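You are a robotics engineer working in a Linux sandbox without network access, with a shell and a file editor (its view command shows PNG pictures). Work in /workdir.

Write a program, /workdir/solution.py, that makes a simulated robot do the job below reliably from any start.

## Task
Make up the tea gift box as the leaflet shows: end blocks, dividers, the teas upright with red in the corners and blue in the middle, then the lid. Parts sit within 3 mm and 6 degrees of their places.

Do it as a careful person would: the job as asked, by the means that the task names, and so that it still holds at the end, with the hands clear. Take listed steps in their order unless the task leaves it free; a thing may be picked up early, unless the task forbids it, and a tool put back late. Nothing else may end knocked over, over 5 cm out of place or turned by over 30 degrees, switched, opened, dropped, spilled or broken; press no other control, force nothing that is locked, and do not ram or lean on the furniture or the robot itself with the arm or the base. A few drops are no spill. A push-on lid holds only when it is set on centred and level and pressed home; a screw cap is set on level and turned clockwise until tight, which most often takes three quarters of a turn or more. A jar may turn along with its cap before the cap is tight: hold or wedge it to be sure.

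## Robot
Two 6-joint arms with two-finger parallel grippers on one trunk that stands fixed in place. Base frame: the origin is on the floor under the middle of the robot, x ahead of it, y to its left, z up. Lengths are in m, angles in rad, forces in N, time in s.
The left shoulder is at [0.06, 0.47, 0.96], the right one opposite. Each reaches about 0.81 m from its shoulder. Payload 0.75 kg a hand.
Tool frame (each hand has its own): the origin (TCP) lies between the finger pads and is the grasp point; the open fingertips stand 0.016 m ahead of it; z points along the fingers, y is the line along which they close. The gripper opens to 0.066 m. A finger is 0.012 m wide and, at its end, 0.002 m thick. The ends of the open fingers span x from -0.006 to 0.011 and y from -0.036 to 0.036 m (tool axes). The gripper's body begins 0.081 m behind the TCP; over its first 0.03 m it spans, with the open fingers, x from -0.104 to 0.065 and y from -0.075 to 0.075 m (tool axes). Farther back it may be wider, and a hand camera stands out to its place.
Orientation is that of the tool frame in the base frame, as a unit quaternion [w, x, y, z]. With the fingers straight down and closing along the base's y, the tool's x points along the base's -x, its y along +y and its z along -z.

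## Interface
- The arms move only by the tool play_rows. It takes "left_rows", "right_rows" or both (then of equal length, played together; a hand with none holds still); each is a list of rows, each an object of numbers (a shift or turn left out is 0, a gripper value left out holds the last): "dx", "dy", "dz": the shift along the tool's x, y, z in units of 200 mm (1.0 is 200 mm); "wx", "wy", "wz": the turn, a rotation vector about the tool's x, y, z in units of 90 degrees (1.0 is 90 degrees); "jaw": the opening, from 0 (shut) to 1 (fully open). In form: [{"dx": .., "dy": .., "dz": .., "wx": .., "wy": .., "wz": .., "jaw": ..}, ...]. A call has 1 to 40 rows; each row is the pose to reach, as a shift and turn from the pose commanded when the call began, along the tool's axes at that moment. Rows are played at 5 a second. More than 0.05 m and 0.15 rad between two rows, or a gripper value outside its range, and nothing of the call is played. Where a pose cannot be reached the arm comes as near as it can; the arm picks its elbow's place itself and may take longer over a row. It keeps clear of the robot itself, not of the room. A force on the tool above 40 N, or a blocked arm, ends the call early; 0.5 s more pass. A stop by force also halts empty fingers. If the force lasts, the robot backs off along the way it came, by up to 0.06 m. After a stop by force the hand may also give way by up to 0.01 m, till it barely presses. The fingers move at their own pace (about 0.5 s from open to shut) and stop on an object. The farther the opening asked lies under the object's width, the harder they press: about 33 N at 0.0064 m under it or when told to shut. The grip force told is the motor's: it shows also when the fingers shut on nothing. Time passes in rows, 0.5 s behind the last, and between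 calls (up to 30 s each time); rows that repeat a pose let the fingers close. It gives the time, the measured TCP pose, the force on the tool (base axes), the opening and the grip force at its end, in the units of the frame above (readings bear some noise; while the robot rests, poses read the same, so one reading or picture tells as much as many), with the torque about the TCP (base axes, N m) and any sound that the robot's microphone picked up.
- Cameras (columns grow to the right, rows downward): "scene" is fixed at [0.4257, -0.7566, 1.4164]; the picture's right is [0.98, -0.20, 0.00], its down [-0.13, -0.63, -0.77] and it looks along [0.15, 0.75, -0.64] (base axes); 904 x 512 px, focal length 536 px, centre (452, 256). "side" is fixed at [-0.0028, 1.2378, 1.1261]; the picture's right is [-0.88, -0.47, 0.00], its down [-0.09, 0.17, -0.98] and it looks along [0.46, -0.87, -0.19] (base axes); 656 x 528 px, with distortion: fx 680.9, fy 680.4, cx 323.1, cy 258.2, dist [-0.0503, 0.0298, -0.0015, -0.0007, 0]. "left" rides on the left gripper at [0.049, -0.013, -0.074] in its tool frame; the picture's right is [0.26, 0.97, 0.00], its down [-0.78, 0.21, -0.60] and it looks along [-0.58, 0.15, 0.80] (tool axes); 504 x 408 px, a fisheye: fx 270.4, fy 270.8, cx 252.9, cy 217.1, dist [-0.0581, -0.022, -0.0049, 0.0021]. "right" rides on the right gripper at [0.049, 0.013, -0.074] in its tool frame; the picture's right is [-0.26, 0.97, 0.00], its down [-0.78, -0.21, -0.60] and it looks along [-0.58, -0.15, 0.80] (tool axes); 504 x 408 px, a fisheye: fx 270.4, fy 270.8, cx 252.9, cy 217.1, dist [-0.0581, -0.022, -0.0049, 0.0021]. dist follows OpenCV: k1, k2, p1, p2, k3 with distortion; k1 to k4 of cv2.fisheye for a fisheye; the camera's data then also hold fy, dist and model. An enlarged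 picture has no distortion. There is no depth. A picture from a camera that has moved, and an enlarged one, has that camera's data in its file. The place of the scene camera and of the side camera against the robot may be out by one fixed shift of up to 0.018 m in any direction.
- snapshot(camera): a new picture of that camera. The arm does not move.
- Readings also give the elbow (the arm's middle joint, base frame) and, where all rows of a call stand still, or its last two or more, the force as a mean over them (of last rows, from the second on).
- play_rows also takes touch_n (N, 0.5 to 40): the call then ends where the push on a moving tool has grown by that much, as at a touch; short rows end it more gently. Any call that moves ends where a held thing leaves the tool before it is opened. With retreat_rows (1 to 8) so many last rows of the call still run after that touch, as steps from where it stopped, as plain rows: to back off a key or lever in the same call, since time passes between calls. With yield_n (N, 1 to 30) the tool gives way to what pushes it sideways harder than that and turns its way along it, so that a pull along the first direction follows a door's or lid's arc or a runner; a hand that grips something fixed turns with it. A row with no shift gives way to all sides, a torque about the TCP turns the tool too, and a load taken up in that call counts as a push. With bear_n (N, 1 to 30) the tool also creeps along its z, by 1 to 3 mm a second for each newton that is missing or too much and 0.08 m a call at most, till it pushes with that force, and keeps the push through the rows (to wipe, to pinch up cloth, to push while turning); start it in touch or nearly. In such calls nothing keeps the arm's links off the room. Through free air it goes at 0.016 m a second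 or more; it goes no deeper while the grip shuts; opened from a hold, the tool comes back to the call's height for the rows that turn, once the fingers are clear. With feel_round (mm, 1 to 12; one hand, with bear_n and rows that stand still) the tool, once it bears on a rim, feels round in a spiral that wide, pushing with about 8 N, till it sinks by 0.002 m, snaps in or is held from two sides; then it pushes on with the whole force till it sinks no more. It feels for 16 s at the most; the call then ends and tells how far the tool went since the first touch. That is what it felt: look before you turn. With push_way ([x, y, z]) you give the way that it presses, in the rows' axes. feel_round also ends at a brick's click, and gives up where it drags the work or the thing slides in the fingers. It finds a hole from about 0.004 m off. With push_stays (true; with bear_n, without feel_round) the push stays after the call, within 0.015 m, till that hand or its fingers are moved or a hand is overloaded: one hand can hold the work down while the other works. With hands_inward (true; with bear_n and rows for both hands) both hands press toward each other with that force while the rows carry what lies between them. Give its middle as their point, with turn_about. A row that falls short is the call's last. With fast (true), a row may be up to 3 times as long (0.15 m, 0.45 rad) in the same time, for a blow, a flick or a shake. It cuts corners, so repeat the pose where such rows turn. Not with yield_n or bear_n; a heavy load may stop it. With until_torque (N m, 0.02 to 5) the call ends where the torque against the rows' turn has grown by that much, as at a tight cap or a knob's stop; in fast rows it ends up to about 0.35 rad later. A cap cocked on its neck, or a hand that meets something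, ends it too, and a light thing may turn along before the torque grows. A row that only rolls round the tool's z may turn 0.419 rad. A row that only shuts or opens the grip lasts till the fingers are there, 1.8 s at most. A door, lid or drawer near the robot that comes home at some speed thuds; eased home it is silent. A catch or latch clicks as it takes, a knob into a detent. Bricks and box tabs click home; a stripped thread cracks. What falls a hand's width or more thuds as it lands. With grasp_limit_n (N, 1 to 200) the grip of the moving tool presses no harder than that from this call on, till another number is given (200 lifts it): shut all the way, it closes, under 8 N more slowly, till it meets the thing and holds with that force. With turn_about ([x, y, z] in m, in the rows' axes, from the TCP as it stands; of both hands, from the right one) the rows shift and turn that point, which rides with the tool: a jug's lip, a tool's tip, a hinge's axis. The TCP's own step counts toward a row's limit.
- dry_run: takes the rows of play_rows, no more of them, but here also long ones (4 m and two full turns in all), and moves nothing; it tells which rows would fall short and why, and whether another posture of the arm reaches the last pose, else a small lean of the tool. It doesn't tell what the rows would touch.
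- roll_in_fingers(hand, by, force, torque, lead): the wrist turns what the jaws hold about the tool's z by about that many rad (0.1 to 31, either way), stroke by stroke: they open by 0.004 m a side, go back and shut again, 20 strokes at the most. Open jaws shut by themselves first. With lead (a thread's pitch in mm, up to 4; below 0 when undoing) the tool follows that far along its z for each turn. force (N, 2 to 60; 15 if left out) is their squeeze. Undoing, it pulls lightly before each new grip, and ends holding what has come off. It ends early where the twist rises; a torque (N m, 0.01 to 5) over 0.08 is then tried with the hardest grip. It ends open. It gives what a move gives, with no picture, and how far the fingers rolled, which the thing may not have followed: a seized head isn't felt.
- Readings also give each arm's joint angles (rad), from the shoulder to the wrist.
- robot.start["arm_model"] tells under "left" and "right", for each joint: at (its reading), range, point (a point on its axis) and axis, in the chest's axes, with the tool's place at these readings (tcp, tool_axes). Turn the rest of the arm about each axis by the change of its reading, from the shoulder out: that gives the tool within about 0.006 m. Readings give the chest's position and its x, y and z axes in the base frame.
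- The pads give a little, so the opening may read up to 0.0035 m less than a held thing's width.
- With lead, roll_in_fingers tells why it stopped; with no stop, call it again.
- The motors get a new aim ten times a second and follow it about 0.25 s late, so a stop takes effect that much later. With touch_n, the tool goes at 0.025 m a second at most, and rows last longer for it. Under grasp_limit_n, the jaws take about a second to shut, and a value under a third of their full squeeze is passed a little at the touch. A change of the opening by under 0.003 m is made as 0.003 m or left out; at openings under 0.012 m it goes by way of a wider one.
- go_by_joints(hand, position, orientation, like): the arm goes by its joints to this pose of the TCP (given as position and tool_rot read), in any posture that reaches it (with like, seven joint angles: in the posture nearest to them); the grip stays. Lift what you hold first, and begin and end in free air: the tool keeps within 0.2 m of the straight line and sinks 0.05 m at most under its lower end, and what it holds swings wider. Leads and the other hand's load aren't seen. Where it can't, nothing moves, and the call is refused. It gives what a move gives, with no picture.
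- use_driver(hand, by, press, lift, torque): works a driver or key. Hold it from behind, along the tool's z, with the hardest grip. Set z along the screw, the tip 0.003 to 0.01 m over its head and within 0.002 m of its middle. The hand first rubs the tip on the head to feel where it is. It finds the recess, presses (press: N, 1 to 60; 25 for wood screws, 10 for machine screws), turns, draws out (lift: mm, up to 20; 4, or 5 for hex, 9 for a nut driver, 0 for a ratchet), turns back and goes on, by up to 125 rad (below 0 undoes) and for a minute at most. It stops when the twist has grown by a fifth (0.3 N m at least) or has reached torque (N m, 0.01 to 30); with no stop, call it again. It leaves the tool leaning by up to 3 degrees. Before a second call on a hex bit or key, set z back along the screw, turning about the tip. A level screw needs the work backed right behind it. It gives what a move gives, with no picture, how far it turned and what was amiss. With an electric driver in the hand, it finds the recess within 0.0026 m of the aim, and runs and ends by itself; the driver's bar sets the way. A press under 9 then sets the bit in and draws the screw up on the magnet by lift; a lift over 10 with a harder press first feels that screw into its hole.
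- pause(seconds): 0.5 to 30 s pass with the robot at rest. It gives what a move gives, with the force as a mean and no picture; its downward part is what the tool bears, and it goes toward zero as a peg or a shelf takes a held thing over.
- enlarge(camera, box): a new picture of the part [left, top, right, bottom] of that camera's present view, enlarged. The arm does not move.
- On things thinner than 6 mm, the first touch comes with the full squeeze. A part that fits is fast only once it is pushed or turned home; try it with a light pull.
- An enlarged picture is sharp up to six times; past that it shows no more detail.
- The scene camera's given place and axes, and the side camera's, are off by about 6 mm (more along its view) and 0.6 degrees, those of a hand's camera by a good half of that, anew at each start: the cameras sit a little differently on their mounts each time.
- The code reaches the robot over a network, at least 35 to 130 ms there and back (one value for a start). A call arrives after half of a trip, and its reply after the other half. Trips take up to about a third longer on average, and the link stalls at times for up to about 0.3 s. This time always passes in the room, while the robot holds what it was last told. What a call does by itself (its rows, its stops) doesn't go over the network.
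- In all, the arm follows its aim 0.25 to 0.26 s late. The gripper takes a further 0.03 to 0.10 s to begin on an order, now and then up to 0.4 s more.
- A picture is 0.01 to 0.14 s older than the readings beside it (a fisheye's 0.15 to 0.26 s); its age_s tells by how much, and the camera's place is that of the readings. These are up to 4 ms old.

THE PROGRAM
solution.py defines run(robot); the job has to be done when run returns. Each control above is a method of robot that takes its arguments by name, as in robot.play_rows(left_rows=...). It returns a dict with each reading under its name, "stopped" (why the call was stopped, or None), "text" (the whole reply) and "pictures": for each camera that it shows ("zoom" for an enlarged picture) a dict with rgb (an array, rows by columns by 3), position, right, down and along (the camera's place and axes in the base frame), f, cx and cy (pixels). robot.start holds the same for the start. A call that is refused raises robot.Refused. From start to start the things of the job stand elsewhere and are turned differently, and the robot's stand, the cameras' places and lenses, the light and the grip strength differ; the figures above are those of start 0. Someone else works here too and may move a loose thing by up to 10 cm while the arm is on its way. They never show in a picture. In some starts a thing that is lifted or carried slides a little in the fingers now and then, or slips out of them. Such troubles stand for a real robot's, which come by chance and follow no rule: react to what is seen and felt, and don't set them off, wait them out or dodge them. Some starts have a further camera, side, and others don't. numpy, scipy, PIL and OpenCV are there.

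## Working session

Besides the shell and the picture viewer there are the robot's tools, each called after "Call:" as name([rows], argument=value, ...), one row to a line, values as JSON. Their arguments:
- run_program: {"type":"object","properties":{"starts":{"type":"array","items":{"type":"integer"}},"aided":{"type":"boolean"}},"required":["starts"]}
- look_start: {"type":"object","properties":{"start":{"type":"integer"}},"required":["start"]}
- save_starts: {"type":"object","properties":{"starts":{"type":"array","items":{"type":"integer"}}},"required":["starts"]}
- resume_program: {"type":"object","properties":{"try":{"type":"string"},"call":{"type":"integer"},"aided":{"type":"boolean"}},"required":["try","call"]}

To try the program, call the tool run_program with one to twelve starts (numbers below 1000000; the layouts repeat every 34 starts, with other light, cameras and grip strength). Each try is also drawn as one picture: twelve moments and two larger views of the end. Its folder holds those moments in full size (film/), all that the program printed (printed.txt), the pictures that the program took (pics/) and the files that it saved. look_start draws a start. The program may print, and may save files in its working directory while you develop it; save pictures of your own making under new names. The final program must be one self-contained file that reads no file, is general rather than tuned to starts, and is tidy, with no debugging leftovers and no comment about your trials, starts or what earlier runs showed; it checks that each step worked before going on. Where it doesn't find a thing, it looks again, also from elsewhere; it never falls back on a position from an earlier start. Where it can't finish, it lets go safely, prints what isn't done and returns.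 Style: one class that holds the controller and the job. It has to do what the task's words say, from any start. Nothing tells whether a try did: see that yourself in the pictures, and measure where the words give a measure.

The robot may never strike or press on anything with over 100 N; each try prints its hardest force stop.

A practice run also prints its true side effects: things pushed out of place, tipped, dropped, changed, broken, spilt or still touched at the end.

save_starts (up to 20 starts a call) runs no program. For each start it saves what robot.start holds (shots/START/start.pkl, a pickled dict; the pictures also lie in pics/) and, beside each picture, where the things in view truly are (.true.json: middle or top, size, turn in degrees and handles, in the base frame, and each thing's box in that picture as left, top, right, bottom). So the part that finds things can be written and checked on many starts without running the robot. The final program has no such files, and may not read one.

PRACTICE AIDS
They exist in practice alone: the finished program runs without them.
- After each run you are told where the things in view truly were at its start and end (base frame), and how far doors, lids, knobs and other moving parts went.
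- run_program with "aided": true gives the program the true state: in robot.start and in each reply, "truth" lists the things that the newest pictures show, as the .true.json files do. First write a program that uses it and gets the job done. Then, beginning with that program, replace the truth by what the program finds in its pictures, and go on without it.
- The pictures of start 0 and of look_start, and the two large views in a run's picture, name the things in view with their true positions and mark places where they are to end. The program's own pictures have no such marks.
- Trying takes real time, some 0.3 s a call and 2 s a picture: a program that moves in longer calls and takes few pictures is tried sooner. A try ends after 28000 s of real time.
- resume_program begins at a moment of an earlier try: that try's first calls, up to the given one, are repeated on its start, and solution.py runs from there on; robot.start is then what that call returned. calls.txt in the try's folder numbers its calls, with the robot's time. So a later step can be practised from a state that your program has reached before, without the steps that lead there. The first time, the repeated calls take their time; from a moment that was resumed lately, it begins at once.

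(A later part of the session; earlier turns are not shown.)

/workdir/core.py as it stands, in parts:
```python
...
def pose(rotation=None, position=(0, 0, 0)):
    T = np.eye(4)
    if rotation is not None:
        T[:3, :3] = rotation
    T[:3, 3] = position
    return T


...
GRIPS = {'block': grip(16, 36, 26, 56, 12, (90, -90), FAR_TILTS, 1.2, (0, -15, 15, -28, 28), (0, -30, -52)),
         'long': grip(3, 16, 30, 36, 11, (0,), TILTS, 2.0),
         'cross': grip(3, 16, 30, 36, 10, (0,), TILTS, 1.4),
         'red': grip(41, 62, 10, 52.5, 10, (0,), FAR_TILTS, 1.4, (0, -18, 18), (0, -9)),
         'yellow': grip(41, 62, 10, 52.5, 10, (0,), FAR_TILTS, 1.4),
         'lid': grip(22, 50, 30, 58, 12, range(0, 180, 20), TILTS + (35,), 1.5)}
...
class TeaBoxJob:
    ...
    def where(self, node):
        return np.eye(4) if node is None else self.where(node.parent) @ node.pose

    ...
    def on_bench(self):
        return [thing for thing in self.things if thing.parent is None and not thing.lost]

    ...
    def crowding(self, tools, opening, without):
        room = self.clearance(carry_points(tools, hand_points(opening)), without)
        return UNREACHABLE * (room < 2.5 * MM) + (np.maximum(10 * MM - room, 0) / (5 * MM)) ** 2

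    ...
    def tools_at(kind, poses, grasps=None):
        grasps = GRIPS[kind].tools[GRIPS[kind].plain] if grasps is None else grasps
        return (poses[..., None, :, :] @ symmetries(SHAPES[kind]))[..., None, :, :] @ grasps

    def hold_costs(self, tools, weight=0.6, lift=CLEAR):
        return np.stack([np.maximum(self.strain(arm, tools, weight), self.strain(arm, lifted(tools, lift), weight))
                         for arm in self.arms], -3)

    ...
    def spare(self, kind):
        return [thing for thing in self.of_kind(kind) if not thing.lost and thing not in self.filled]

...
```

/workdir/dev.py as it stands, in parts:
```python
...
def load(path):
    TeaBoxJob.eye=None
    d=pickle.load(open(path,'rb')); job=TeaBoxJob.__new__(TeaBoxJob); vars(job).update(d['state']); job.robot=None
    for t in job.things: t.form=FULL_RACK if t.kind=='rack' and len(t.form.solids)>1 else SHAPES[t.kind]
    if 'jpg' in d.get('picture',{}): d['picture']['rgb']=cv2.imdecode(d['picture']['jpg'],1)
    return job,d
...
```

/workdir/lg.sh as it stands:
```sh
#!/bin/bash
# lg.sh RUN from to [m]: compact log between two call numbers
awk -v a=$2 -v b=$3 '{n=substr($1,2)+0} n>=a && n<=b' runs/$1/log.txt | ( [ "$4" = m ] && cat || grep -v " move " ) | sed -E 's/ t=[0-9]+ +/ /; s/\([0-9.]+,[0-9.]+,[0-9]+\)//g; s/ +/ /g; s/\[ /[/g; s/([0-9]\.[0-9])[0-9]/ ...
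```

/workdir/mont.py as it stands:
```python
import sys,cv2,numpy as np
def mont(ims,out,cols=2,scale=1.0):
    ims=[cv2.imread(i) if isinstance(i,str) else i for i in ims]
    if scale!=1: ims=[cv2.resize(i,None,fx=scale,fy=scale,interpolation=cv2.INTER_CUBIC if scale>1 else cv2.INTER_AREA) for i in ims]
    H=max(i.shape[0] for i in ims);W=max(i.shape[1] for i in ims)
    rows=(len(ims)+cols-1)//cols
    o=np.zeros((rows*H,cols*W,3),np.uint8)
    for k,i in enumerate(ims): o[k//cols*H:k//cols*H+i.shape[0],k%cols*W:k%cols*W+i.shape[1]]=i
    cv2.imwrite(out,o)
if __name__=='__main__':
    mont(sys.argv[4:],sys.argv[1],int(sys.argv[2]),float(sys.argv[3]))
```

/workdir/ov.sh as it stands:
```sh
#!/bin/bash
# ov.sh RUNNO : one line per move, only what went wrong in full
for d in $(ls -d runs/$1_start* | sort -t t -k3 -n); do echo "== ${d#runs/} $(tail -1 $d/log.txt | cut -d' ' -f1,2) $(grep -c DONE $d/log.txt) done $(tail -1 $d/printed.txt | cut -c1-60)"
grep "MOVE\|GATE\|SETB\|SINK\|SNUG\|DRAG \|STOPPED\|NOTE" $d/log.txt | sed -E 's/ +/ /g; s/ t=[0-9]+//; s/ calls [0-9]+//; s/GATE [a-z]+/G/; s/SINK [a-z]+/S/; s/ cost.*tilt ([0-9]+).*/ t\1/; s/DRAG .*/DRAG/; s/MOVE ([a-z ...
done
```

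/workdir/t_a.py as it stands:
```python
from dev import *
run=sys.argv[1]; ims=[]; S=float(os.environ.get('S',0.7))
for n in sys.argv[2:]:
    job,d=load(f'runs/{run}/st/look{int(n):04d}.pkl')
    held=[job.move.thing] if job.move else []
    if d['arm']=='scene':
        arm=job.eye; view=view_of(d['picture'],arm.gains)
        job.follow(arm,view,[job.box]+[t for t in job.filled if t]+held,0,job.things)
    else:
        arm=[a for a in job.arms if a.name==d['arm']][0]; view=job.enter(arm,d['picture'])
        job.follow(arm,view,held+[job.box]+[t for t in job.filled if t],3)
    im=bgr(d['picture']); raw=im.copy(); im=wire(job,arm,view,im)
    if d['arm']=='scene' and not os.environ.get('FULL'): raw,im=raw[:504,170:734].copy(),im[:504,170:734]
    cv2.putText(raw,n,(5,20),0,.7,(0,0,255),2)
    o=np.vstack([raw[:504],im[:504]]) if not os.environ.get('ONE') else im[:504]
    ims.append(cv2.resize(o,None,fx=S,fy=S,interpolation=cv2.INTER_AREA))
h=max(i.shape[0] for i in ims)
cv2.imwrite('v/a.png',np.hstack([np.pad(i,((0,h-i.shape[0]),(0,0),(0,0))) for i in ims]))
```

Call:
run_program(starts=[85,86,87,88,89,90,91,92,93,94,95,96], aided=true)

```text
start 85: the program ran to its end; ended at 901 s after 919 calls; force stops 0; side effects: none; picture: runs/031_start85/film.png
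truly, at the start (base frame, m): tea gift box middle [0.412, -0.006, 0.76], turned 61.0 degrees; grooved end block middle [0.587, -0.17, 0.768], turned 77.0 degrees; grooved end block middle [0.59, -0.259, 0.768], turned 115.0 degrees; long divider middle [0.298, 0.221, 0.768], turned -85.0 degrees; cross divider middle [0.33, 0.224, 0.768], turned -85.0 degrees; long divider middle [0.362, 0.226, 0.768], turned -85.0 degrees; cross divider middle [0.394, 0.229, 0.768], turned -85.0 degrees; little tea carton middle [0.329, -0.297, 0.766], turned -66.0 degrees; tea tube middle [0.325, -0.224, 0.766], turned -50.0 degrees; little tea carton middle [0.353, -0.413, 0.766], turned 9.0 degrees; tea tube middle [0.574, -0.375, 0.766], turned 0.0 degrees; little tea carton middle [0.528, -0.441, 0.766], turned -152.0 degrees; tea tube middle [0.418, -0.274, 0.766], turned 12.0 degrees; little tea carton middle [0.451, -0.359, 0.766], turned 54.0 degrees; tea tube middle [0.43, -0.176, 0.766], turned 123.0 degrees; little tea carton middle [0.397, -0.492, 0.766], turned -77.0 degrees
truly, at the end (base frame, m): tea gift box middle [0.352, -0.002, 0.76], turned 94.0 degrees; grooved end block middle [0.358, -0.079, 0.772], turned -86.0 degrees; grooved end block middle [0.347, 0.074, 0.772], turned 94.0 degrees; long divider middle [0.329, -0.005, 0.762], turned -86.0 degrees; cross divider middle [0.351, 0.02, 0.762], turned 4.0 degrees; long divider middle [0.376, -0.002, 0.762], turned -86.0 degrees; cross divider middle [0.354, -0.027, 0.762], turned 3.0 degrees; little tea carton middle [0.309, -0.053, 0.77], turned 2.0 degrees; tea tube middle [0.349, 0.044, 0.77], turned -29.0 degrees; little tea carton middle [0.402, -0.048, 0.77], turned 94.0 degrees; tea tube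 middle [0.398, 0.001, 0.77], turned 57.0 degrees; little tea carton middle [0.352, -0.004, 0.77], turned -86.0 degrees; tea tube middle [0.305, -0.005, 0.77], turned 53.0 degrees; little tea carton middle [0.395, 0.046, 0.77], turned -176.0 degrees; tea tube middle [0.354, -0.051, 0.77], turned 167.0 degrees; little tea carton middle [0.302, 0.04, 0.77], turned 3.0 degrees
Setback: the blue does not go in
The gift box is made up.

start 86: the program ran to its end; ended at 614 s after 565 calls; force stops 0; side effects: none; picture: runs/031_start86/film.png
truly, at the start (base frame, m): tea gift box middle [0.577, 0.152, 0.76], turned -147.0 degrees; grooved end block middle [0.4, 0.154, 0.768], turned -173.0 degrees; grooved end block middle [0.353, -0.187, 0.768], turned 141.0 degrees; long divider middle [0.311, 0.38, 0.768], turned -80.0 degrees; cross divider middle [0.343, 0.385, 0.768], turned -80.0 degrees; long divider middle [0.374, 0.391, 0.768], turned -80.0 degrees; cross divider middle [0.406, 0.396, 0.768], turned -80.0 degrees; little tea carton middle [0.34, -0.06, 0.766], turned 23.0 degrees; tea tube middle [0.325, -0.295, 0.766], turned -104.0 degrees; little tea carton middle [0.49, -0.397, 0.766], turned -133.0 degrees; tea tube middle [0.469, -0.307, 0.766], turned -55.0 degrees; little tea carton middle [0.544, -0.085, 0.766], turned 158.0 degrees; tea tube middle [0.331, 0.062, 0.766], turned -106.0 degrees; little tea carton middle [0.467, -0.12, 0.766], turned 77.0 degrees; tea tube middle [0.63, -0.011, 0.766], turned -126.0 degrees; little tea carton middle [0.629, -0.082, 0.766], turned 85.0 degrees
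truly, at the end (base frame, m): tea gift box middle [0.4, 0.061, 0.76], turned -109.0 degrees; grooved end block middle [0.375, -0.011, 0.772], turned -109.0 degrees; grooved end block middle [0.426, 0.134, 0.772], turned 71.0 degrees; long divider middle [0.378, 0.069, 0.762], turned 71.0 degrees; cross divider middle [0.393, 0.039, 0.762], turned -20.0 degrees; long divider middle [0.423, 0.053, 0.762], turned 71.0 degrees; cross divider middle [0.409, 0.083, 0.762], turned -19.0 degrees; little tea carton middle [0.34, -0.06, 0.766], turned 23.0 degrees; tea tube middle [0.444, 0.046, 0.77], turned 19.0 degrees; little tea carton middle [0.49, -0.397, 0.766], turned -133.0 degrees; tea tube middle [0.384, 0.016, 0.77], turned -6.0 degrees; little tea carton middle [0.544, -0.085, 0.766], turned 158.0 degrees; tea tube middle [0.356, 0.077, 0.77], turned -87.0 degrees; little tea carton middle [0.467, -0.12, 0.766], turned 77.0 degrees; tea tube middle [0.63, -0.011, 0.766], turned -126.0 degrees; little tea carton middle [0.629, -0.082, 0.766], turned 85.0 degrees
Setback: no way is found to move the yellow
Setback: no way is found to move the yellow
Setback: no way is found to move the yellow
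Setback: no way is found to move the yellow
Setback: no way is found to move the yellow
Setback: no way is found to move the yellow
Setback: no way is found to move the yellow
Setback: no way is found to move the yellow
Setback: no way is found to move the yellow
Not done, still to be put in: yellow, blue, red, red, red, red, lid

start 87: the program ran to its end; ended at 1028 s after 1008 calls; force stops 0; side effects: none; picture: runs/031_start87/film.png
truly, at the start (base frame, m): tea gift box middle [0.59, 0.019, 0.76], turned 69.0 degrees; grooved end block middle [0.382, 0.103, 0.768], turned 75.0 degrees; grooved end block middle [0.533, -0.17, 0.768], turned -60.0 degrees; long divider middle [0.288, 0.253, 0.768], turned -92.0 degrees; cross divider middle [0.32, 0.251, 0.768], turned -92.0 degrees; long divider middle [0.352, 0.25, 0.768], turned -92.0 degrees; cross divider middle [0.384, 0.249, 0.768], turned -92.0 degrees; little tea carton middle [0.641, -0.169, 0.766], turned 48.0 degrees; tea tube middle [0.432, -0.021, 0.766], turned 145.0 degrees; little tea carton middle [0.325, -0.267, 0.766], turned -80.0 degrees; tea tube middle [0.414, -0.118, 0.766], turned 124.0 degrees; little tea carton middle [0.397, -0.317, 0.766], turned 85.0 degrees; tea tube middle [0.317, -0.038, 0.766], turned 21.0 degrees; little tea carton middle [0.326, -0.398, 0.766], turned 44.0 degrees; tea tube middle [0.486, -0.387, 0.766], turned -163.0 degrees; little tea carton middle [0.347, -0.531, 0.766], turned -40.0 degrees
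truly, at the end (base frame, m): tea gift box middle [0.399, -0.076, 0.76], turned -38.0 degrees; grooved end block middle [0.459, -0.124, 0.772], turned -38.0 degrees; grooved end block middle [0.338, -0.028, 0.772], turned 142.0 degrees; long divider middle [0.413, -0.058, 0.762], turned 142.0 degrees; cross divider middle [0.417, -0.091, 0.762], turned -128.0 degrees; long divider middle [0.385, -0.095, 0.762], turned 141.0 degrees; cross divider middle [0.381, -0.062, 0.762], turned -128.0 degrees; little tea carton middle [0.465, -0.068, 0.77], turned -38.0 degrees; tea tube middle [0.434, -0.106, 0.77], turned 65.0 degrees; little tea carton middle [0.333, -0.082, 0.77], turned 51.0 degrees; tea tube middle [0.429, -0.04, 0.77], turned 120.0 degrees; little tea carton middle [0.4, -0.076, 0.77], turned 142.0 degrees; tea tube middle [0.37, -0.114, 0.77], turned 12.0 degrees; little tea carton middle [0.407, -0.142, 0.77], turned -38.0 degrees; tea tube middle [0.362, -0.048, 0.77], turned -51.0 degrees; little tea carton middle [0.392, -0.01, 0.77], turned 142.0 degrees
Setback: the red does not go in
The gift box is made up.

start 88: the program ran to its end; ended at 866 s after 816 calls; force stops 0; side effects: none; picture: runs/031_start88/film.png
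truly, at the start (base frame, m): tea gift box middle [0.378, -0.144, 0.76], turned -87.0 degrees; grooved end block middle [0.515, -0.288, 0.768], turned 78.0 degrees; grooved end block middle [0.556, -0.667, 0.768], turned -44.0 degrees; long divider middle [0.301, 0.058, 0.768], turned -83.0 degrees; cross divider middle [0.332, 0.062, 0.768], turned -83.0 degrees; long divider middle [0.364, 0.066, 0.768], turned -83.0 degrees; cross divider middle [0.396, 0.07, 0.768], turned -83.0 degrees; little tea carton middle [0.532, -0.382, 0.766], turned -114.0 degrees; tea tube middle [0.349, -0.528, 0.766], turned 85.0 degrees; little tea carton middle [0.54, -0.202, 0.766], turned -19.0 degrees; tea tube middle [0.439, -0.605, 0.766], turned -16.0 degrees; little tea carton middle [0.602, -0.543, 0.766], turned -122.0 degrees; tea tube middle [0.61, -0.2, 0.766], turned -89.0 degrees; little tea carton middle [0.409, -0.417, 0.766], turned -57.0 degrees; tea tube middle [0.482, -0.529, 0.766], turned 2.0 degrees; little tea carton middle [0.325, -0.401, 0.766], turned 126.0 degrees
truly, at the end (base frame, m): tea gift box middle [0.385, -0.136, 0.76], turned -87.0 degrees; grooved end block middle [0.381, -0.059, 0.772], turned 93.0 degrees; grooved end block middle [0.391, -0.213, 0.772], turned -87.0 degrees; long divider middle [0.362, -0.136, 0.762], turned -86.0 degrees; cross divider middle [0.384, -0.111, 0.762], turned -177.0 degrees; long divider middle [0.409, -0.133, 0.762], turned -86.0 degrees; cross divider middle [0.387, -0.158, 0.762], turned -177.0 degrees; little tea carton middle [0.436, -0.182, 0.77], turned 4.0 degrees; tea tube middle [0.433, -0.134, 0.77], turned 140.0 degrees; little tea carton middle [0.43, -0.087, 0.77], turned 3.0 degrees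; tea tube middle [0.338, -0.138, 0.77], turned 57.0 degrees; little tea carton middle [0.386, -0.134, 0.77], turned -86.0 degrees; tea tube middle [0.383, -0.088, 0.77], turned -33.0 degrees; little tea carton middle [0.342, -0.187, 0.77], turned 4.0 degrees; tea tube middle [0.388, -0.184, 0.77], turned 87.0 degrees; little tea carton middle [0.336, -0.091, 0.77], turned -177.0 degrees
The gift box is made up.

start 89: the program ran to its end; ended at 934 s after 746 calls; force stops 0; side effects: none; picture: runs/031_start89/film.png
truly, at the start (base frame, m): tea gift box middle [0.49, 0.121, 0.76], turned -103.0 degrees; grooved end block middle [0.515, -0.031, 0.768], turned -94.0 degrees; grooved end block middle [0.634, -0.103, 0.768], turned -87.0 degrees; long divider middle [0.285, 0.411, 0.768], turned -91.0 degrees; cross divider middle [0.317, 0.411, 0.768], turned -91.0 degrees; long divider middle [0.349, 0.41, 0.768], turned -91.0 degrees; cross divider middle [0.381, 0.41, 0.768], turned -91.0 degrees; little tea carton middle [0.453, -0.149, 0.766], turned -177.0 degrees; tea tube middle [0.512, -0.212, 0.766], turned 78.0 degrees; little tea carton middle [0.698, -0.335, 0.766], turned -165.0 degrees; tea tube middle [0.607, -0.271, 0.766], turned 5.0 degrees; little tea carton middle [0.383, -0.26, 0.766], turned 43.0 degrees; tea tube middle [0.378, -0.184, 0.766], turned 127.0 degrees; little tea carton middle [0.318, 0.035, 0.766], turned -45.0 degrees; tea tube middle [0.641, 0.026, 0.766], turned 32.0 degrees; little tea carton middle [0.499, -0.28, 0.766], turned 104.0 degrees
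truly, at the end (base frame, m): tea gift box middle [0.355, -0.016, 0.76], turned -87.0 degrees; grooved end block middle [0.36, -0.094, 0.772], turned -87.0 degrees; grooved end block middle [0.35, 0.06, 0.772], turned 94.0 degrees; long divider middle [0.331, -0.018, 0.762], turned -86.0 degrees; cross divider middle [0.353, 0.007, 0.762], turned -176.0 degrees; long divider middle [0.379, -0.016, 0.762], turned -86.0 degrees; cross divider middle [0.357, -0.04, 0.762], turned -177.0 degrees; little tea carton middle [0.453, -0.149, 0.766], turned -177.0 degrees; tea tube middle [0.36, -0.065, 0.77], turned 136.0 degrees; little tea carton middle [0.698, -0.335, 0.766], turned -165.0 degrees; tea tube middle [0.402, -0.015, 0.77], turned 36.0 degrees; little tea carton middle [0.383, -0.26, 0.766], turned 43.0 degrees; tea tube middle [0.307, -0.02, 0.77], turned 122.0 degrees; little tea carton middle [0.303, 0.226, 0.766], turned -47.0 degrees; tea tube middle [0.684, 0.02, 0.761], turned 45.0 degrees; little tea carton middle [0.499, -0.28, 0.766], turned 104.0 degrees
Setback: the yellow is not seen where it should be
Setback: stopped in row 4 (left hand): the held thing left the tool; the commanded pose is now the measured one
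Setback: a yellow is not found
Setback: no way is found to move the yellow
Setback: no way is found to move the yellow
Setback: no way is found to move the yellow
Setback: no way is found to move the yellow
Setback: no way is found to move the yellow
Setback: no way is found to move the yellow
Setback: no way is found to move the yellow
Not done, still to be put in: yellow, blue, red, red, red, red, lid

start 90: the program ran to its end; ended at 1143 s after 752 calls; force stops 0; side effects: none; picture: runs/031_start90/film.png
truly, at the start (base frame, m): tea gift box middle [0.414, 0.158, 0.76], turned -84.0 degrees; grooved end block middle [0.559, -0.026, 0.768], turned -105.0 degrees; grooved end block middle [0.518, -0.083, 0.768], turned -85.0 degrees; long divider middle [0.345, 0.401, 0.768], turned -90.0 degrees; cross divider middle [0.377, 0.401, 0.768], turned -90.0 degrees; long divider middle [0.409, 0.401, 0.768], turned -90.0 degrees; cross divider middle [0.441, 0.401, 0.768], turned -90.0 degrees; little tea carton middle [0.532, -0.258, 0.766], turned -70.0 degrees; tea tube middle [0.406, -0.278, 0.766], turned 5.0 degrees; little tea carton middle [0.31, -0.07, 0.766], turned 100.0 degrees; tea tube middle [0.606, -0.217, 0.766], turned -120.0 degrees; little tea carton middle [0.442, -0.165, 0.766], turned -17.0 degrees; tea tube middle [0.515, -0.187, 0.766], turned 72.0 degrees; little tea carton middle [0.549, -0.328, 0.766], turned -140.0 degrees; tea tube middle [0.46, -0.369, 0.766], turned 142.0 degrees; little tea carton middle [0.35, 0.012, 0.766], turned -120.0 degrees
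truly, at the end (base frame, m): tea gift box middle [0.415, 0.131, 0.76], turned -43.0 degrees; grooved end block middle [0.361, 0.182, 0.773], turned 137.0 degrees; grooved end block middle [0.472, 0.079, 0.772], turned -43.0 degrees; long divider middle [0.345, 0.401, 0.768], turned -90.0 degrees; cross divider middle [0.377, 0.401, 0.768], turned -90.0 degrees; long divider middle [0.409, 0.401, 0.768], turned -90.0 degrees; cross divider middle [0.441, 0.401, 0.768], turned -90.0 degrees; little tea carton middle [0.532, -0.258, 0.766], turned -70.0 degrees; tea tube middle [0.406, -0.278, 0.766], turned 5.0 degrees; little tea carton middle [0.31, -0.07, 0.766], turned 100.0 degrees; tea tube middle [0.606, -0.217, 0.766], turned -120.0 degrees; little tea carton middle [0.442, -0.165, 0.766], turned -17.0 degrees; tea tube middle [0.515, -0.187, 0.766], turned 72.0 degrees; little tea carton middle [0.549, -0.328, 0.766], turned -140.0 degrees; tea tube middle [0.46, -0.369, 0.766], turned 142.0 degrees; little tea carton middle [0.35, 0.012, 0.766], turned -120.0 degrees
Setback: the block does not lie in its place
Setback: the fingers did not shut on the block
Setback: stopped in row 2 (left hand): the held thing left the tool; the commanded pose is now the measured one
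Setback: a block is not found
Setback: a block is not found
Setback: a block is not found
Setback: a block is not found
Setback: a block is not found
Setback: a block is not found
Not done, still to be put in: block, long, long, cross, cross, yellow, yellow, yellow, yellow, blue, red, red, red, red, lid

start 91: the program ran to its end; ended at 994 s after 976 calls; force stops 0; side effects: none; picture: runs/031_start91/film.png
truly, at the start (base frame, m): tea gift box middle [0.448, 0.064, 0.76], turned -71.0 degrees; grooved end block middle [0.649, 0.008, 0.768], turned -7.0 degrees; grooved end block middle [0.603, -0.105, 0.768], turned -89.0 degrees; long divider middle [0.353, 0.377, 0.768], turned -100.0 degrees; cross divider middle [0.385, 0.372, 0.768], turned -100.0 degrees; long divider middle [0.416, 0.366, 0.768], turned -100.0 degrees; cross divider middle [0.448, 0.361, 0.768], turned -100.0 degrees; little tea carton middle [0.374, -0.342, 0.766], turned -82.0 degrees; tea tube middle [0.587, -0.278, 0.766], turned 106.0 degrees; little tea carton middle [0.589, -0.181, 0.766], turned -111.0 degrees; tea tube middle [0.368, -0.109, 0.766], turned 141.0 degrees; little tea carton middle [0.712, -0.427, 0.766], turned -70.0 degrees; tea tube middle [0.52, -0.377, 0.766], turned -100.0 degrees; little tea carton middle [0.736, -0.228, 0.766], turned -15.0 degrees; tea tube middle [0.387, -0.241, 0.766], turned -5.0 degrees; little tea carton middle [0.522, -0.266, 0.766], turned -93.0 degrees
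truly, at the end (base frame, m): tea gift box middle [0.432, -0.072, 0.76], turned 76.0 degrees; grooved end block middle [0.413, -0.147, 0.772], turned -104.0 degrees; grooved end block middle [0.451, 0.003, 0.772], turned 77.0 degrees; long divider middle [0.454, -0.078, 0.762], turned 76.0 degrees; cross divider middle [0.426, -0.095, 0.762], turned -15.0 degrees; long divider middle [0.409, -0.067, 0.762], turned 76.0 degrees; cross divider middle [0.437, -0.049, 0.762], turned -14.0 degrees; little tea carton middle [0.375, -0.107, 0.77], turned -12.0 degrees; tea tube middle [0.443, -0.026, 0.77], turned 136.0 degrees; little tea carton middle [0.398, -0.015, 0.77], turned -104.0 degrees; tea tube middle [0.386, -0.059, 0.77], turned 112.0 degrees; little tea carton middle [0.432, -0.071, 0.77], turned -14.0 degrees; tea tube middle [0.478, -0.084, 0.77], turned -70.0 degrees; little tea carton middle [0.489, -0.036, 0.77], turned 77.0 degrees; tea tube middle [0.421, -0.117, 0.77], turned 11.0 degrees; little tea carton middle [0.466, -0.13, 0.77], turned -14.0 degrees
The gift box is made up.

start 92: the program ran to its end; ended at 920 s after 858 calls; force stops 0; side effects: none; picture: runs/031_start92/film.png
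truly, at the start (base frame, m): tea gift box middle [0.49, 0.12, 0.76], turned -90.0 degrees; grooved end block middle [0.329, 0.047, 0.768], turned 128.0 degrees; grooved end block middle [0.527, -0.032, 0.768], turned 69.0 degrees; long divider middle [0.304, 0.374, 0.768], turned -96.0 degrees; cross divider middle [0.335, 0.371, 0.768], turned -96.0 degrees; long divider middle [0.367, 0.368, 0.768], turned -96.0 degrees; cross divider middle [0.399, 0.364, 0.768], turned -96.0 degrees; little tea carton middle [0.575, -0.145, 0.766], turned -89.0 degrees; tea tube middle [0.608, -0.352, 0.766], turned 8.0 degrees; little tea carton middle [0.62, 0.07, 0.766], turned -149.0 degrees; tea tube middle [0.334, -0.069, 0.766], turned 56.0 degrees; little tea carton middle [0.403, -0.295, 0.766], turned 53.0 degrees; tea tube middle [0.514, -0.387, 0.766], turned -146.0 degrees; little tea carton middle [0.285, -0.149, 0.766], turned 24.0 degrees; tea tube middle [0.579, -0.263, 0.766], turned -60.0 degrees; little tea carton middle [0.421, -0.11, 0.766], turned -55.0 degrees
truly, at the end (base frame, m): tea gift box middle [0.421, 0.056, 0.76], turned -37.0 degrees; grooved end block middle [0.359, 0.102, 0.772], turned 143.0 degrees; grooved end block middle [0.482, 0.009, 0.772], turned -37.0 degrees; long divider middle [0.435, 0.074, 0.762], turned -37.0 degrees; cross divider middle [0.402, 0.069, 0.762], turned -127.0 degrees; long divider middle [0.407, 0.036, 0.762], turned -37.0 degrees; cross divider middle [0.44, 0.041, 0.762], turned -126.0 degrees; little tea carton middle [0.431, -0.01, 0.77], turned -37.0 degrees; tea tube middle [0.393, 0.018, 0.77], turned 53.0 degrees; little tea carton middle [0.355, 0.047, 0.77], turned -128.0 degrees; tea tube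 middle [0.449, 0.094, 0.77], turned 95.0 degrees; little tea carton middle [0.422, 0.056, 0.77], turned -37.0 degrees; tea tube middle [0.384, 0.082, 0.77], turned -169.0 degrees; little tea carton middle [0.486, 0.065, 0.77], turned 52.0 degrees; tea tube middle [0.457, 0.026, 0.77], turned -67.0 degrees; little tea carton middle [0.41, 0.121, 0.77], turned -37.0 degrees
The gift box is made up.

start 93: the program ran to its end; ended at 1052 s after 934 calls; force stops 0; side effects: none; picture: runs/031_start93/film.png
truly, at the start (base frame, m): tea gift box middle [0.489, 0.178, 0.76], turned -3.0 degrees; grooved end block middle [0.519, -0.011, 0.768], turned -95.0 degrees; grooved end block middle [0.51, -0.083, 0.768], turned 106.0 degrees; long divider middle [0.314, 0.408, 0.768], turned -93.0 degrees; cross divider middle [0.346, 0.407, 0.768], turned -93.0 degrees; long divider middle [0.378, 0.405, 0.768], turned -93.0 degrees; cross divider middle [0.41, 0.404, 0.768], turned -93.0 degrees; little tea carton middle [0.424, -0.403, 0.766], turned -17.0 degrees; tea tube middle [0.518, 0.046, 0.766], turned -96.0 degrees; little tea carton middle [0.647, 0.105, 0.766], turned -59.0 degrees; tea tube middle [0.307, 0.012, 0.766], turned -8.0 degrees; little tea carton middle [0.386, -0.224, 0.766], turned -67.0 degrees; tea tube middle [0.699, -0.286, 0.766], turned 2.0 degrees; little tea carton middle [0.661, -0.073, 0.766], turned -50.0 degrees; tea tube middle [0.304, -0.068, 0.766], turned 8.0 degrees; little tea carton middle [0.523, -0.224, 0.766], turned 114.0 degrees
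truly, at the end (base frame, m): tea gift box middle [0.43, -0.032, 0.76], turned -91.0 degrees; grooved end block middle [0.431, 0.045, 0.772], turned 89.0 degrees; grooved end block middle [0.429, -0.109, 0.772], turned -91.0 degrees; long divider middle [0.406, -0.032, 0.762], turned -91.0 degrees; cross divider middle [0.43, -0.009, 0.762], turned -1.0 degrees; long divider middle [0.453, -0.033, 0.762], turned -91.0 degrees; cross divider middle [0.429, -0.056, 0.762], turned -1.0 degrees; little tea carton middle [0.383, -0.078, 0.77], turned 89.0 degrees; tea tube middle [0.432, 0.015, 0.77], turned -89.0 degrees; little tea carton middle [0.478, 0.013, 0.77], turned -91.0 degrees; tea tube middle [0.383, -0.032, 0.77], turned -23.0 degrees; little tea carton middle [0.429, -0.033, 0.77], turned -91.0 degrees; tea tube middle [0.477, -0.034, 0.77], turned 38.0 degrees; little tea carton middle [0.477, -0.081, 0.77], turned -1.0 degrees; tea tube middle [0.43, -0.08, 0.77], turned 29.0 degrees; little tea carton middle [0.384, 0.013, 0.77], turned 179.0 degrees
Setback: the yellow has moved
The gift box is made up.

start 94: the program ran to its end; ended at 1034 s after 897 calls; force stops 0; side effects: none; picture: runs/031_start94/film.png
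truly, at the start (base frame, m): tea gift box middle [0.386, 0.159, 0.76], turned 63.0 degrees; grooved end block middle [0.534, -0.049, 0.768], turned -103.0 degrees; grooved end block middle [0.531, -0.279, 0.768], turned 117.0 degrees; long divider middle [0.321, 0.424, 0.768], turned -93.0 degrees; cross divider middle [0.353, 0.422, 0.768], turned -93.0 degrees; long divider middle [0.384, 0.42, 0.768], turned -93.0 degrees; cross divider middle [0.416, 0.419, 0.768], turned -93.0 degrees; little tea carton middle [0.353, -0.019, 0.766], turned 62.0 degrees; tea tube middle [0.402, -0.198, 0.766], turned -107.0 degrees; little tea carton middle [0.621, -0.408, 0.766], turned 25.0 degrees; tea tube middle [0.33, -0.099, 0.766], turned -106.0 degrees; little tea carton middle [0.562, -0.167, 0.766], turned -79.0 degrees; tea tube middle [0.637, 0.101, 0.766], turned -169.0 degrees; little tea carton middle [0.331, -0.168, 0.766], turned -163.0 degrees; tea tube middle [0.561, 0.034, 0.766], turned -7.0 degrees; little tea carton middle [0.447, -0.419, 0.766], turned 74.0 degrees
truly, at the end (base frame, m): tea gift box middle [0.375, 0.054, 0.76], turned 83.0 degrees; grooved end block middle [0.366, -0.023, 0.772], turned -97.0 degrees; grooved end block middle [0.384, 0.13, 0.772], turned 83.0 degrees; long divider middle [0.398, 0.052, 0.762], turned -97.0 degrees; cross divider middle [0.378, 0.078, 0.762], turned 174.0 degrees; long divider middle [0.352, 0.057, 0.762], turned -97.0 degrees; cross divider middle [0.372, 0.031, 0.762], turned 173.0 degrees; little tea carton middle [0.323, 0.013, 0.77], turned 83.0 degrees; tea tube middle [0.37, 0.006, 0.77], turned -64.0 degrees; little tea carton middle [0.335, 0.105, 0.77], turned 83.0 degrees; tea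 tube middle [0.328, 0.059, 0.77], turned -105.0 degrees; little tea carton middle [0.375, 0.054, 0.77], turned -7.0 degrees; tea tube middle [0.381, 0.101, 0.77], turned 117.0 degrees; little tea carton middle [0.426, 0.096, 0.77], turned 173.0 degrees; tea tube middle [0.422, 0.049, 0.77], turned -14.0 degrees; little tea carton middle [0.416, 0.002, 0.77], turned 173.0 degrees
Setback: the yellow has moved
The gift box is made up.

start 95: the program ran to its end; ended at 1146 s after 1018 calls; force stops 0; side effects: none; picture: runs/031_start95/film.png
truly, at the start (base frame, m): tea gift box middle [0.613, 0.191, 0.76], turned 97.0 degrees; grooved end block middle [0.575, 0.037, 0.768], turned -116.0 degrees; grooved end block middle [0.6, -0.068, 0.768], turned 82.0 degrees; long divider middle [0.32, 0.298, 0.768], turned -97.0 degrees; cross divider middle [0.352, 0.294, 0.768], turned -97.0 degrees; long divider middle [0.383, 0.29, 0.768], turned -97.0 degrees; cross divider middle [0.415, 0.286, 0.768], turned -97.0 degrees; little tea carton middle [0.318, -0.364, 0.766], turned 61.0 degrees; tea tube middle [0.3, 0.002, 0.766], turned 36.0 degrees; little tea carton middle [0.395, -0.091, 0.766], turned -12.0 degrees; tea tube middle [0.425, -0.171, 0.766], turned -10.0 degrees; little tea carton middle [0.343, -0.187, 0.766], turned 8.0 degrees; tea tube middle [0.418, 0.134, 0.766], turned -12.0 degrees; little tea carton middle [0.476, -0.358, 0.766], turned -165.0 degrees; tea tube middle [0.451, 0.044, 0.766], turned 109.0 degrees; little tea carton middle [0.335, -0.291, 0.766], turned 36.0 degrees
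truly, at the end (base frame, m): tea gift box middle [0.433, 0.006, 0.76], turned -104.0 degrees; grooved end block middle [0.451, 0.081, 0.772], turned 76.0 degrees; grooved end block middle [0.415, -0.069, 0.772], turned -104.0 degrees; long divider middle [0.456, 0.0, 0.762], turned -104.0 degrees; cross divider middle [0.438, 0.028, 0.762], turned -14.0 degrees; long divider middle [0.41, 0.011, 0.762], turned 77.0 degrees; cross divider middle [0.427, -0.017, 0.762], turned -14.0 degrees; little tea carton middle [0.49, 0.039, 0.77], turned -104.0 degrees; tea tube middle [0.387, 0.016, 0.77], turned 29.0 degrees; little tea carton middle [0.398, 0.063, 0.77], turned -14.0 degrees; tea tube middle [0.422, -0.039, 0.77], turned 29.0 degrees; little tea carton middle [0.432, 0.005, 0.77], turned -12.0 degrees; tea tube middle [0.477, -0.006, 0.77], turned -116.0 degrees; little tea carton middle [0.466, -0.052, 0.77], turned -104.0 degrees; tea tube middle [0.445, 0.051, 0.77], turned 80.0 degrees; little tea carton middle [0.375, -0.028, 0.77], turned 78.0 degrees
Setback: the box is not seen where it should be
Setback: the box has moved
The gift box is made up.

start 96: the program ran to its end; ended at 990 s after 927 calls; force stops 0; side effects: none; picture: runs/031_start96/film.png
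truly, at the start (base frame, m): tea gift box middle [0.49, 0.12, 0.76], turned -90.0 degrees; grooved end block middle [0.635, 0.039, 0.768], turned 176.0 degrees; grooved end block middle [0.493, -0.11, 0.768], turned 26.0 degrees; long divider middle [0.309, 0.386, 0.768], turned -88.0 degrees; cross divider middle [0.341, 0.387, 0.768], turned -88.0 degrees; long divider middle [0.373, 0.388, 0.768], turned -88.0 degrees; cross divider middle [0.405, 0.39, 0.768], turned -88.0 degrees; little tea carton middle [0.575, -0.391, 0.766], turned -160.0 degrees; tea tube middle [0.314, 0.026, 0.766], turned -141.0 degrees; little tea carton middle [0.33, -0.272, 0.766], turned -146.0 degrees; tea tube middle [0.602, -0.126, 0.766], turned -15.0 degrees; little tea carton middle [0.577, -0.277, 0.766], turned 19.0 degrees; tea tube middle [0.358, -0.141, 0.766], turned -159.0 degrees; little tea carton middle [0.342, -0.046, 0.766], turned 171.0 degrees; tea tube middle [0.696, -0.193, 0.766], turned 137.0 degrees; little tea carton middle [0.491, -0.334, 0.766], turned -88.0 degrees
truly, at the end (base frame, m): tea gift box middle [0.405, 0.085, 0.76], turned -64.0 degrees; grooved end block middle [0.37, 0.154, 0.772], turned 116.0 degrees; grooved end block middle [0.438, 0.017, 0.772], turned -64.0 degrees; long divider middle [0.383, 0.074, 0.762], turned -64.0 degrees; cross divider middle [0.394, 0.106, 0.762], turned 27.0 degrees; long divider middle [0.425, 0.095, 0.762], turned -64.0 degrees; cross divider middle [0.414, 0.064, 0.762], turned 27.0 degrees; little tea carton middle [0.384, 0.022, 0.77], turned -64.0 degrees; tea tube middle [0.362, 0.065, 0.77], turned -175.0 degrees; little tea carton middle [0.34, 0.108, 0.77], turned -154.0 degrees; tea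 tube middle [0.423, 0.042, 0.77], turned 52.0 degrees; little tea carton middle [0.404, 0.085, 0.77], turned 26.0 degrees; tea tube middle [0.446, 0.107, 0.77], turned -148.0 degrees; little tea carton middle [0.424, 0.148, 0.77], turned -154.0 degrees; tea tube middle [0.382, 0.127, 0.77], turned -149.0 degrees; little tea carton middle [0.466, 0.065, 0.77], turned -64.0 degrees
The gift box is made up.
```

```bash
cd /workdir; python t_end.py 030 031 | head -11; python t_tea.py 030 031; ./ov.sh 031 | grep -v "^ [a-zA-Z]" | grep -v "M lon.*S 5 ok$" | awk '!s[substr($0,index($0,"M"))]++' | cut -c1-200
```

```text
030_start80 grid x +0.4 y -0.5 | max blo 0.3 div 0.8 yel 0.8 blu 2.3 red 1.4 | true max 2.1 | true max 2.1
030_start84 grid x -0.1 y -0.8 | max blo 0.8 div 0.8 yel 2.0 blu 0.4 red 1.4 | true max 2.1 | true max 2.2
031_start85 grid x -0.0 y -0.2 | max blo 0.7 div 0.8 yel 2.3 blu 2.3 red 2.2 | true max 3.0 | true max 2.4
031_start87 grid x -0.2 y -0.4 | max blo 0.4 div 0.8 yel 1.2 blu 0.9 red 2.1 | true max 2.4 | true max 2.3
031_start88 grid x -0.7 y +0.3 | max blo 1.9 div 0.9 yel 1.3 blu 1.4 red 2.5 | true max 2.1 | true max 2.2
031_start91 grid x -1.5 y +0.5 | max blo 0.8 div 2.0 yel 1.0 blu 1.1 red 1.1 | true max 2.1 | true max 1.7
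031_start92 grid x -1.0 y +0.3 | max blo 1.0 div 1.3 yel 2.5 blu 1.4 red 1.6 | true max 2.0 | true max 2.3
031_start93 grid x +0.6 y -0.1 | max blo 0.3 div 0.8 yel 1.1 blu 0.6 red 1.5 | true max 1.8 | true max 2.8
031_start94 grid x -1.1 y +0.0 | max blo 2.1 div 2.1 yel 2.9 blu 0.3 red 1.7 | true max 1.7 | true max 1.7
031_start95 grid x -0.5 y -0.0 | max blo 1.1 div 0.7 yel 1.8 blu 1.7 red 1.1 | true max 2.0 | true max 1.7
031_start96 grid x +0.4 y +0.9 | max blo 1.1 div 1.2 yel 2.4 blu 1.2 red 3.1 | true max 2.7 | true max 2.7
yellow 44 release [1.4 2.  2.5 2.7] h [ 1.1  5.  13.6 18.3] lean [0.3 0.5 2.1 2.4] drop shift [1.1 1.9 2.6 3. ] after [0.8 1.3 1.7 3.6] later [0.5 0.8 1.2 2.3] end [1.  1.7 2.4 2.9] grid push [0.1 0.4 0.6 2. ]
blue 10 release [1.5 1.9 2.7 3.3] h [15.6 17.1 18.2 19.1] lean [0.5 1.5 3.  3.3] drop shift [1.9 2.4 3.3 3.5] after [1.  1.8 1.9 2. ] later [0.4 0.6 1.  1. ] end [1.1 1.8 2.3 2.3] grid push [0.1 0.2 0.4 0.5]
red 44 release [1.  1.7 2.2 2.7] h [12.9 16.7 20.2 21.4] lean [0.5 1.3 2.2 5. ] drop shift [1.3 2.  2.8 3.3] after [1.  1.5 2.2 2.6] later [0.1 0.4 0.5 1.6] end [1.  1.6 2.2 3.1] grid push [0.  0.  0.1 0.1]
== 031_start85 #919 t=901 16 done The gift box is made up.
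  #607 M blu r10 t14 | G 60 ok | G 40 ok | S 17 X | !blue does not go in | NOTE again 1 | G 60 ok | G 40 ok | S 17 ok
== 031_start86 #565 t=614 11 done Not done, still to be put in: yellow, blue, red, red, red, r
  #564 M yel l6 t0 | !no way is found to move the yellow
  #564 M yel l6 t7 | !no way is found to move the yellow
== 031_start87 #1008 t=1028 20 done The gift box is made up.
  #731 M red r12 t0 | G 60 ok | G 40 ok | S 13 X | !red does not go in | NOTE again 1 | G 60 X | G 60 ok | G 40 ok | S 17 ok
== 031_start88 #816 t=866 16 done The gift box is made up.
== 031_start89 #746 t=934 11 done Not done, still to be put in: yellow, blue, red, red, red, r
  #554 M yel r9 t21 | !yellow is not seen | NOTE survey right 1 ['yellow']
  #563 M yel r9 t14 | G 60 ok | G 40 X | G 40 ok | S 9 ok
  #622 M yel lNone t49 | STOP | !SLIP | NOTE survey left 1 ['yellow'] | NOTE survey left 4 ['yellow'] | NOTE survey right 5 ['yellow'] | NOTE survey left 4 ['yellow'] | NOTE survey right 5 ['yellow'] 
  #746 M yel l6 t14 | !no way is found to move the yellow
== 031_start90 #752 t=1142 2 done Not done, still to be put in: block, long, long, cross, cros
  #133 M blo l0 t7 | G 40 ok | !block does not lie in its place
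  #181 M blo l0 t0 | !fingers did not shut on the block
  #191 M blo l0 t7 | STOP | !SLIP | NOTE survey left 1 ['block'] | NOTE survey left 4 ['block'] | NOTE survey right 5 ['block'] | NOTE survey left 4 ['block'] | NOTE survey right 5 ['block'] | NOTE su
== 031_start91 #976 t=994 19 done The gift box is made up.
  #867 M red r12 t21 | G 60 ok | G 40 X | G 40 ok | S 17 ok
== 031_start92 #858 t=920 16 done The gift box is made up.
== 031_start93 #934 t=1052 18 done The gift box is made up.
  #531 M yel l7 t21 | !yellow has moved
  #820 M red r11 t42 | G 60 ok | G 40 X | G 40 X | G 40 ok | S 21 ok
== 031_start94 #897 t=1033 17 done The gift box is made up.
  #413 M yel r7 t14 | !yellow has moved
== 031_start95 #1018 t=1146 20 done The gift box is made up.
  #44 DRAG | !box is not seen
  #56 DRAG | !box has moved
== 031_start96 #927 t=990 19 done The gift box is made up.
```

```bash
cd /workdir; W=190 ./lg.sh 031_start90 133 205 m | grep -v " eye " | grep -v "move.*L0.[2367]"| head -48
```

```text
#133 look l blo lid 
#133 DONE block [0.7 0.3 0. 0. 0. -0.1]
#133 STEP 1
#133 MOVE block left place 0 cost 0.3 tilt 7 [0.5 0.2]
#137 look l blo lid 
#140 look l blo lid 
#142 jaws l 0 -> 15.1 22.6
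#145 look l blo lid | H [0.9 0.0 2. 0.0 0.5 -0.0] S [70.1 201.4 79.2 -0.7 -0.3 124.7]
#149 look l box blo blo red | H [0.9 0.0 2.0 0.0 0.5 -0.0] S [32.2 0.7 76.6 0.1 -0.4 24.1]
#153 look l blo box blo red | H [0.9 0.0 1.9 0.0 0.6 -0.0] S [35.0 -0.8 49.1 -0.1 -0.2 23.8]
#155 move l 1 L0 miss [0.7 -0.6 -0.3] F [1.8, -1.3, 5.1] 
#158 look l blo box blo red | H [0.9 0.0 2.0 -0.0 0.5 0.0] S [35.5 -0.0 30.1 0.0 -0.0 24.0]
#158 GATE block 40 ok calls 9
#159 move l 1 L0 miss [0.8 -0.1 0.0] F [2.8, -2.3, 5.2] 
#160 move l 4 L0 miss [1.3 -0.0 -0.1] F [-9.9, 7.5, 1.3] 
#163 look l blo box blo red | H [0.9 0.0 2.0 -0.0 0.5 0.0] S [33.6 0.4 21.1 -0.1 -0.0 0.4]
#167 look l blo box blo | H [0.9 0.0 2.0 -0.0 0.5 0.0] S [6.4 1. 5.3 0.1 0.1 0.6]
#168 move l 5 L0 miss [2.4 -0.6 0.5] F [11.1, -10.4, -5.1] 
#171 look l blo box blo?* | H [0.9 0.0 2.0 -0.0 0.5 0. ] S [-4.6 1.0 5.6 0.1 -0.1 0.2]
#172 jaws l 29 -> 29.0 0.1
#177 look l box blo* blo* 
#177 VIEW blo [-6.7 0.8 1.5 -0.2 0. 0.1] | blo [6.5 -0.6 0.9 0.1 0.3 0.1]
#177 TRUE groove [-77.8 1.3 32. ] y0 t0 | groove [77.2 0.8 32. ] y0 t0
#181 look l box blo?* blo red 
#181 VIEW blo [0. 13.6 9.3 0.6 -0.1 -0.4] | blo [6.3 -0.7 1.1 -0. 0.3 0.1]
#181 TRUE groove [-77.8 1.3 32. ] y0 t0 | groove [77.2 0.8 32. ] y0 t0
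#181 SETBACK the block does not lie in its place
#181 STEP 1
#181 MOVE block left place 0 cost 0.2 tilt 0 [0.3 0.1]
#185 look l blo** box blo red 
#188 look l blo** box blo 
#190 jaws l 0 -> 0.0 8.1
#191 jaws l 36 -> 36.0 0.1
#191 SETBACK the fingers did not shut on the block
#191 STEP 1
#191 MOVE block left place 0 cost 0.4 tilt 7 [0.3 0.1]
#196 look l blo* box blo red 
#199 look l blo box blo 
#201 jaws l 0 -> 13.9 27.1
#202 STOPPED stopped in row 2 (left hand): the held thing left the tool; the commanded pose is now the measured one
#203 SETBACK stopped in row 2 (left hand): the held thing left the tool; the commanded pose is now the measured one
```

```bash
cd /workdir; grep "TRUE\|VIEW" runs/031_start90/log.txt | head -2 | cut -c1-200; ls runs/031_start90/st | sed -n '/look016/,/look0182/p' | tr '\n' ' '; S=0.55 ONE=1 python t_a.py 031_start90 166 167 170 171 176 177 | tail -8
```

```text
#108 t=141 VIEW blo [-0.4 -0.3  0.4  0.1  0.1  0.1]
#108 t=141 TRUE groove [77.2  0.8 32. ] y0 t0
look0162.pkl look0163.pkl look0166.pkl look0167.pkl look0170.pkl look0171.pkl look0176.pkl look0177.pkl look0180.pkl look0181.pkl look0184.pkl look0185.pkl look0188.pkl look0195.pkl look0196.pkl look0199.pkl look0209.pkl look0213.pkl look0216.pkl look0219.pkl look0222.pkl look0226.pkl look0229.pkl look0232.pkl look0235.pkl look0238.pkl look0242.pkl look0245.pkl look0248.pkl look0251.pkl look0255.pkl look0258.pkl look0261.pkl look0264.pkl look0267.pkl look0271.pkl look0274.pkl look0277.pkl look0280.pkl look0284.pkl look0287.pkl look0290.pkl look0293.pkl look0296.pkl look0300.pkl look0304.pkl look0307.pkl look0310.pkl look0313.pkl look0317.pkl look0320.pkl look0323.pkl look0326.pkl look0329.pkl look0333.pkl look0336.pkl look0339.pkl look0342.pkl look0346.pkl look0349.pkl look0352.pkl look0355.pkl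 look0358.pkl look0362.pkl look0365.pkl look0368.pkl look0371.pkl look0375.pkl look0378.pkl look0381.pkl look0384.pkl look0387.pkl look0391.pkl look0395.pkl look0398.pkl look0401.pkl look0404.pkl look0408.pkl look0411.pkl look0414.pkl look0417.pkl look0420.pkl look0424.pkl look0427.pkl look0430.pkl look0433.pkl look0437.pkl look0440.pkl look0443.pkl look0446.pkl look0449.pkl look0453.pkl look0456.pkl look0459.pkl look0462.pkl look0466.pkl look0469.pkl look0472.pkl look0475.pkl look0478.pkl look0482.pkl look0486.pkl look0489.pkl look0492.pkl look0495.pkl look0499.pkl look0502.pkl look0505.pkl look0508.pkl look0511.pkl look0515.pkl look0518.pkl look0521.pkl look0524.pkl look0528.pkl look0531.pkl look0534.pkl look0537.pkl look0540.pkl look0544.pkl look0547.pkl look0550.pkl look0553.pkl look0557.pkl look0560.pkl look0563.pkl look0566.pkl look0569.pkl look0573.pkl look0577.pkl look0580.pkl look0583.pkl look0586.pkl look0590.pkl look0593.pkl look0596.pkl look0599.pkl look0602.pkl look0606.pkl look0609.pkl look0612.pkl look0615.pkl look0619.pkl look0622.pkl look0625.pkl look0628.pkl look0631.pkl look0635.pkl look0638.pkl look0641.pkl look0644.pkl look0648.pkl look0651.pkl look0654.pkl look0657.pkl look0660.pkl look0664.pkl look0668.pkl look0671.pkl look0674.pkl look0677.pkl look0681.pkl look0684.pkl look0687.pkl look0690.pkl look0693.pkl look0697.pkl look0700.pkl look0703.pkl look0706.pkl look0710.pkl look0713.pkl look0716.pkl look0719.pkl look0722.pkl look0726.pkl look0729.pkl look0732.pkl look0735.pkl look0739.pkl look0742.pkl look0745.pkl look0748.pkl look0751.pkl step0002.pkl step0108.pkl step0133.pkl step0181.pkl step0191.pkl step0206.pkl step0297.pkl step0388.pkl step0479.pkl step0570.pkl step0661.pkl 
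```

View /workdir/v/a.png

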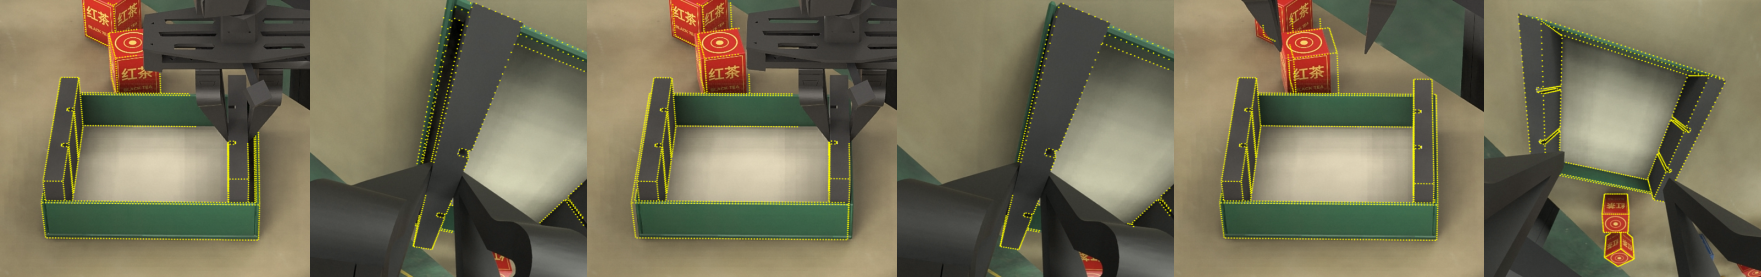

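```bash
cd /workdir; W=190 ./lg.sh 031_start89 622 640 m | grep -v " eye " | head -16; cat > t_x.py <<'E'
from dev import *
f=sorted(glob.glob('runs/031_start86/st/step*'))[-1]
s,d=load(f)
print(s.bench, s.box.pose[:2,3])
t=s.spare('yellow')[0]; g=GRIPS['yellow']
tools=s.tools_at('yellow',s.where(t),g.tools)
hc=s.hold_costs(tools); cr=s.crowding(tools,g.opening,[t])
print(hc.shape,(hc<60).sum((1,2)),((hc+cr)<60).sum((1,2)))
for o in s.on_bench():
    if o is not t:
        c=(hc+s.crowding(tools,g.opening,[t,o])).min()
        if c<60: print(o.kind,o.pose[:2,3],c)
E
python t_x.py
```

```text
#622 look r box blo blo lon lon cro cro yel yel yel 
#622 VIEW blo [-0.3 -0.3 0.9 -0.3 0.1 -0. ] | blo [0.3 -0.7 0.8 0.3 -0.1 0. ] | lon [0.1 -0.5 0.6 0.2 -0.1 0.4] | lon [0.4 -0.1 0.7 0.4 0. 0.5] | cro [0.7 0.1 1.1 0.4 1. 0.7] | cro [-0.2 0.1
#622 TRUE groove [-78.2 -0.9 32. ] y0 t0 | groove [76.2 1. 32. ] y1 t0 | long d [-0.7 24.1 22. ] y1 t0 | cross [23.1 0.8 22. ] y1 t0 | long d [-1.3 -24. 22. ] y1 t0 | cross [-24.1 -0.7 22. ]
#622 DONE yellow [-0.2 -0.4 0.3 0.5 0.6 0. ]
#622 STEP 9
#622 MOVE yellow left place None cost 9.9 tilt 49 [0.6 0.0]
#623 move r 18 L0.2 miss [0.9 1.5 2.0] F [8.7, -4.8, 1.4] 
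#624 move l 15 L0.2 miss [-2. -2.8 -2.8 ] F [1.0, -1.1, 3.4] 
#626 look l yel red 
#627 move l 1 L0.7 miss [-0.6 0.9 -2.0] F [3.3, -2.4, 4.7] 
#629 look l yel 
#630 move l 1 L0.6 miss [-1.0 2.9 -4.0] F [-15.3, 15.0, 6.8] 
#631 move l 1 L0.3 miss [0.0 -1.2 0.4 ] F [5.8, -5.6, -8.3] 
#632 move l 1 L0.6 miss [0.9 0.4 1. ] F [-8.0, 5.9, 4.3] 
#633 jaws l 0 -> 39.7 8.7
#634 STOPPED stopped in row 4 (left hand): the held thing left the tool; the commanded pose is now the measured one
[[ 0.29 -0.42]
 [ 0.91  0.55]] [0.4  0.07]
(2, 16, 10) [0 2] [0 0]
blue [ 0.55 -0.08] 2.0586950529375097
```

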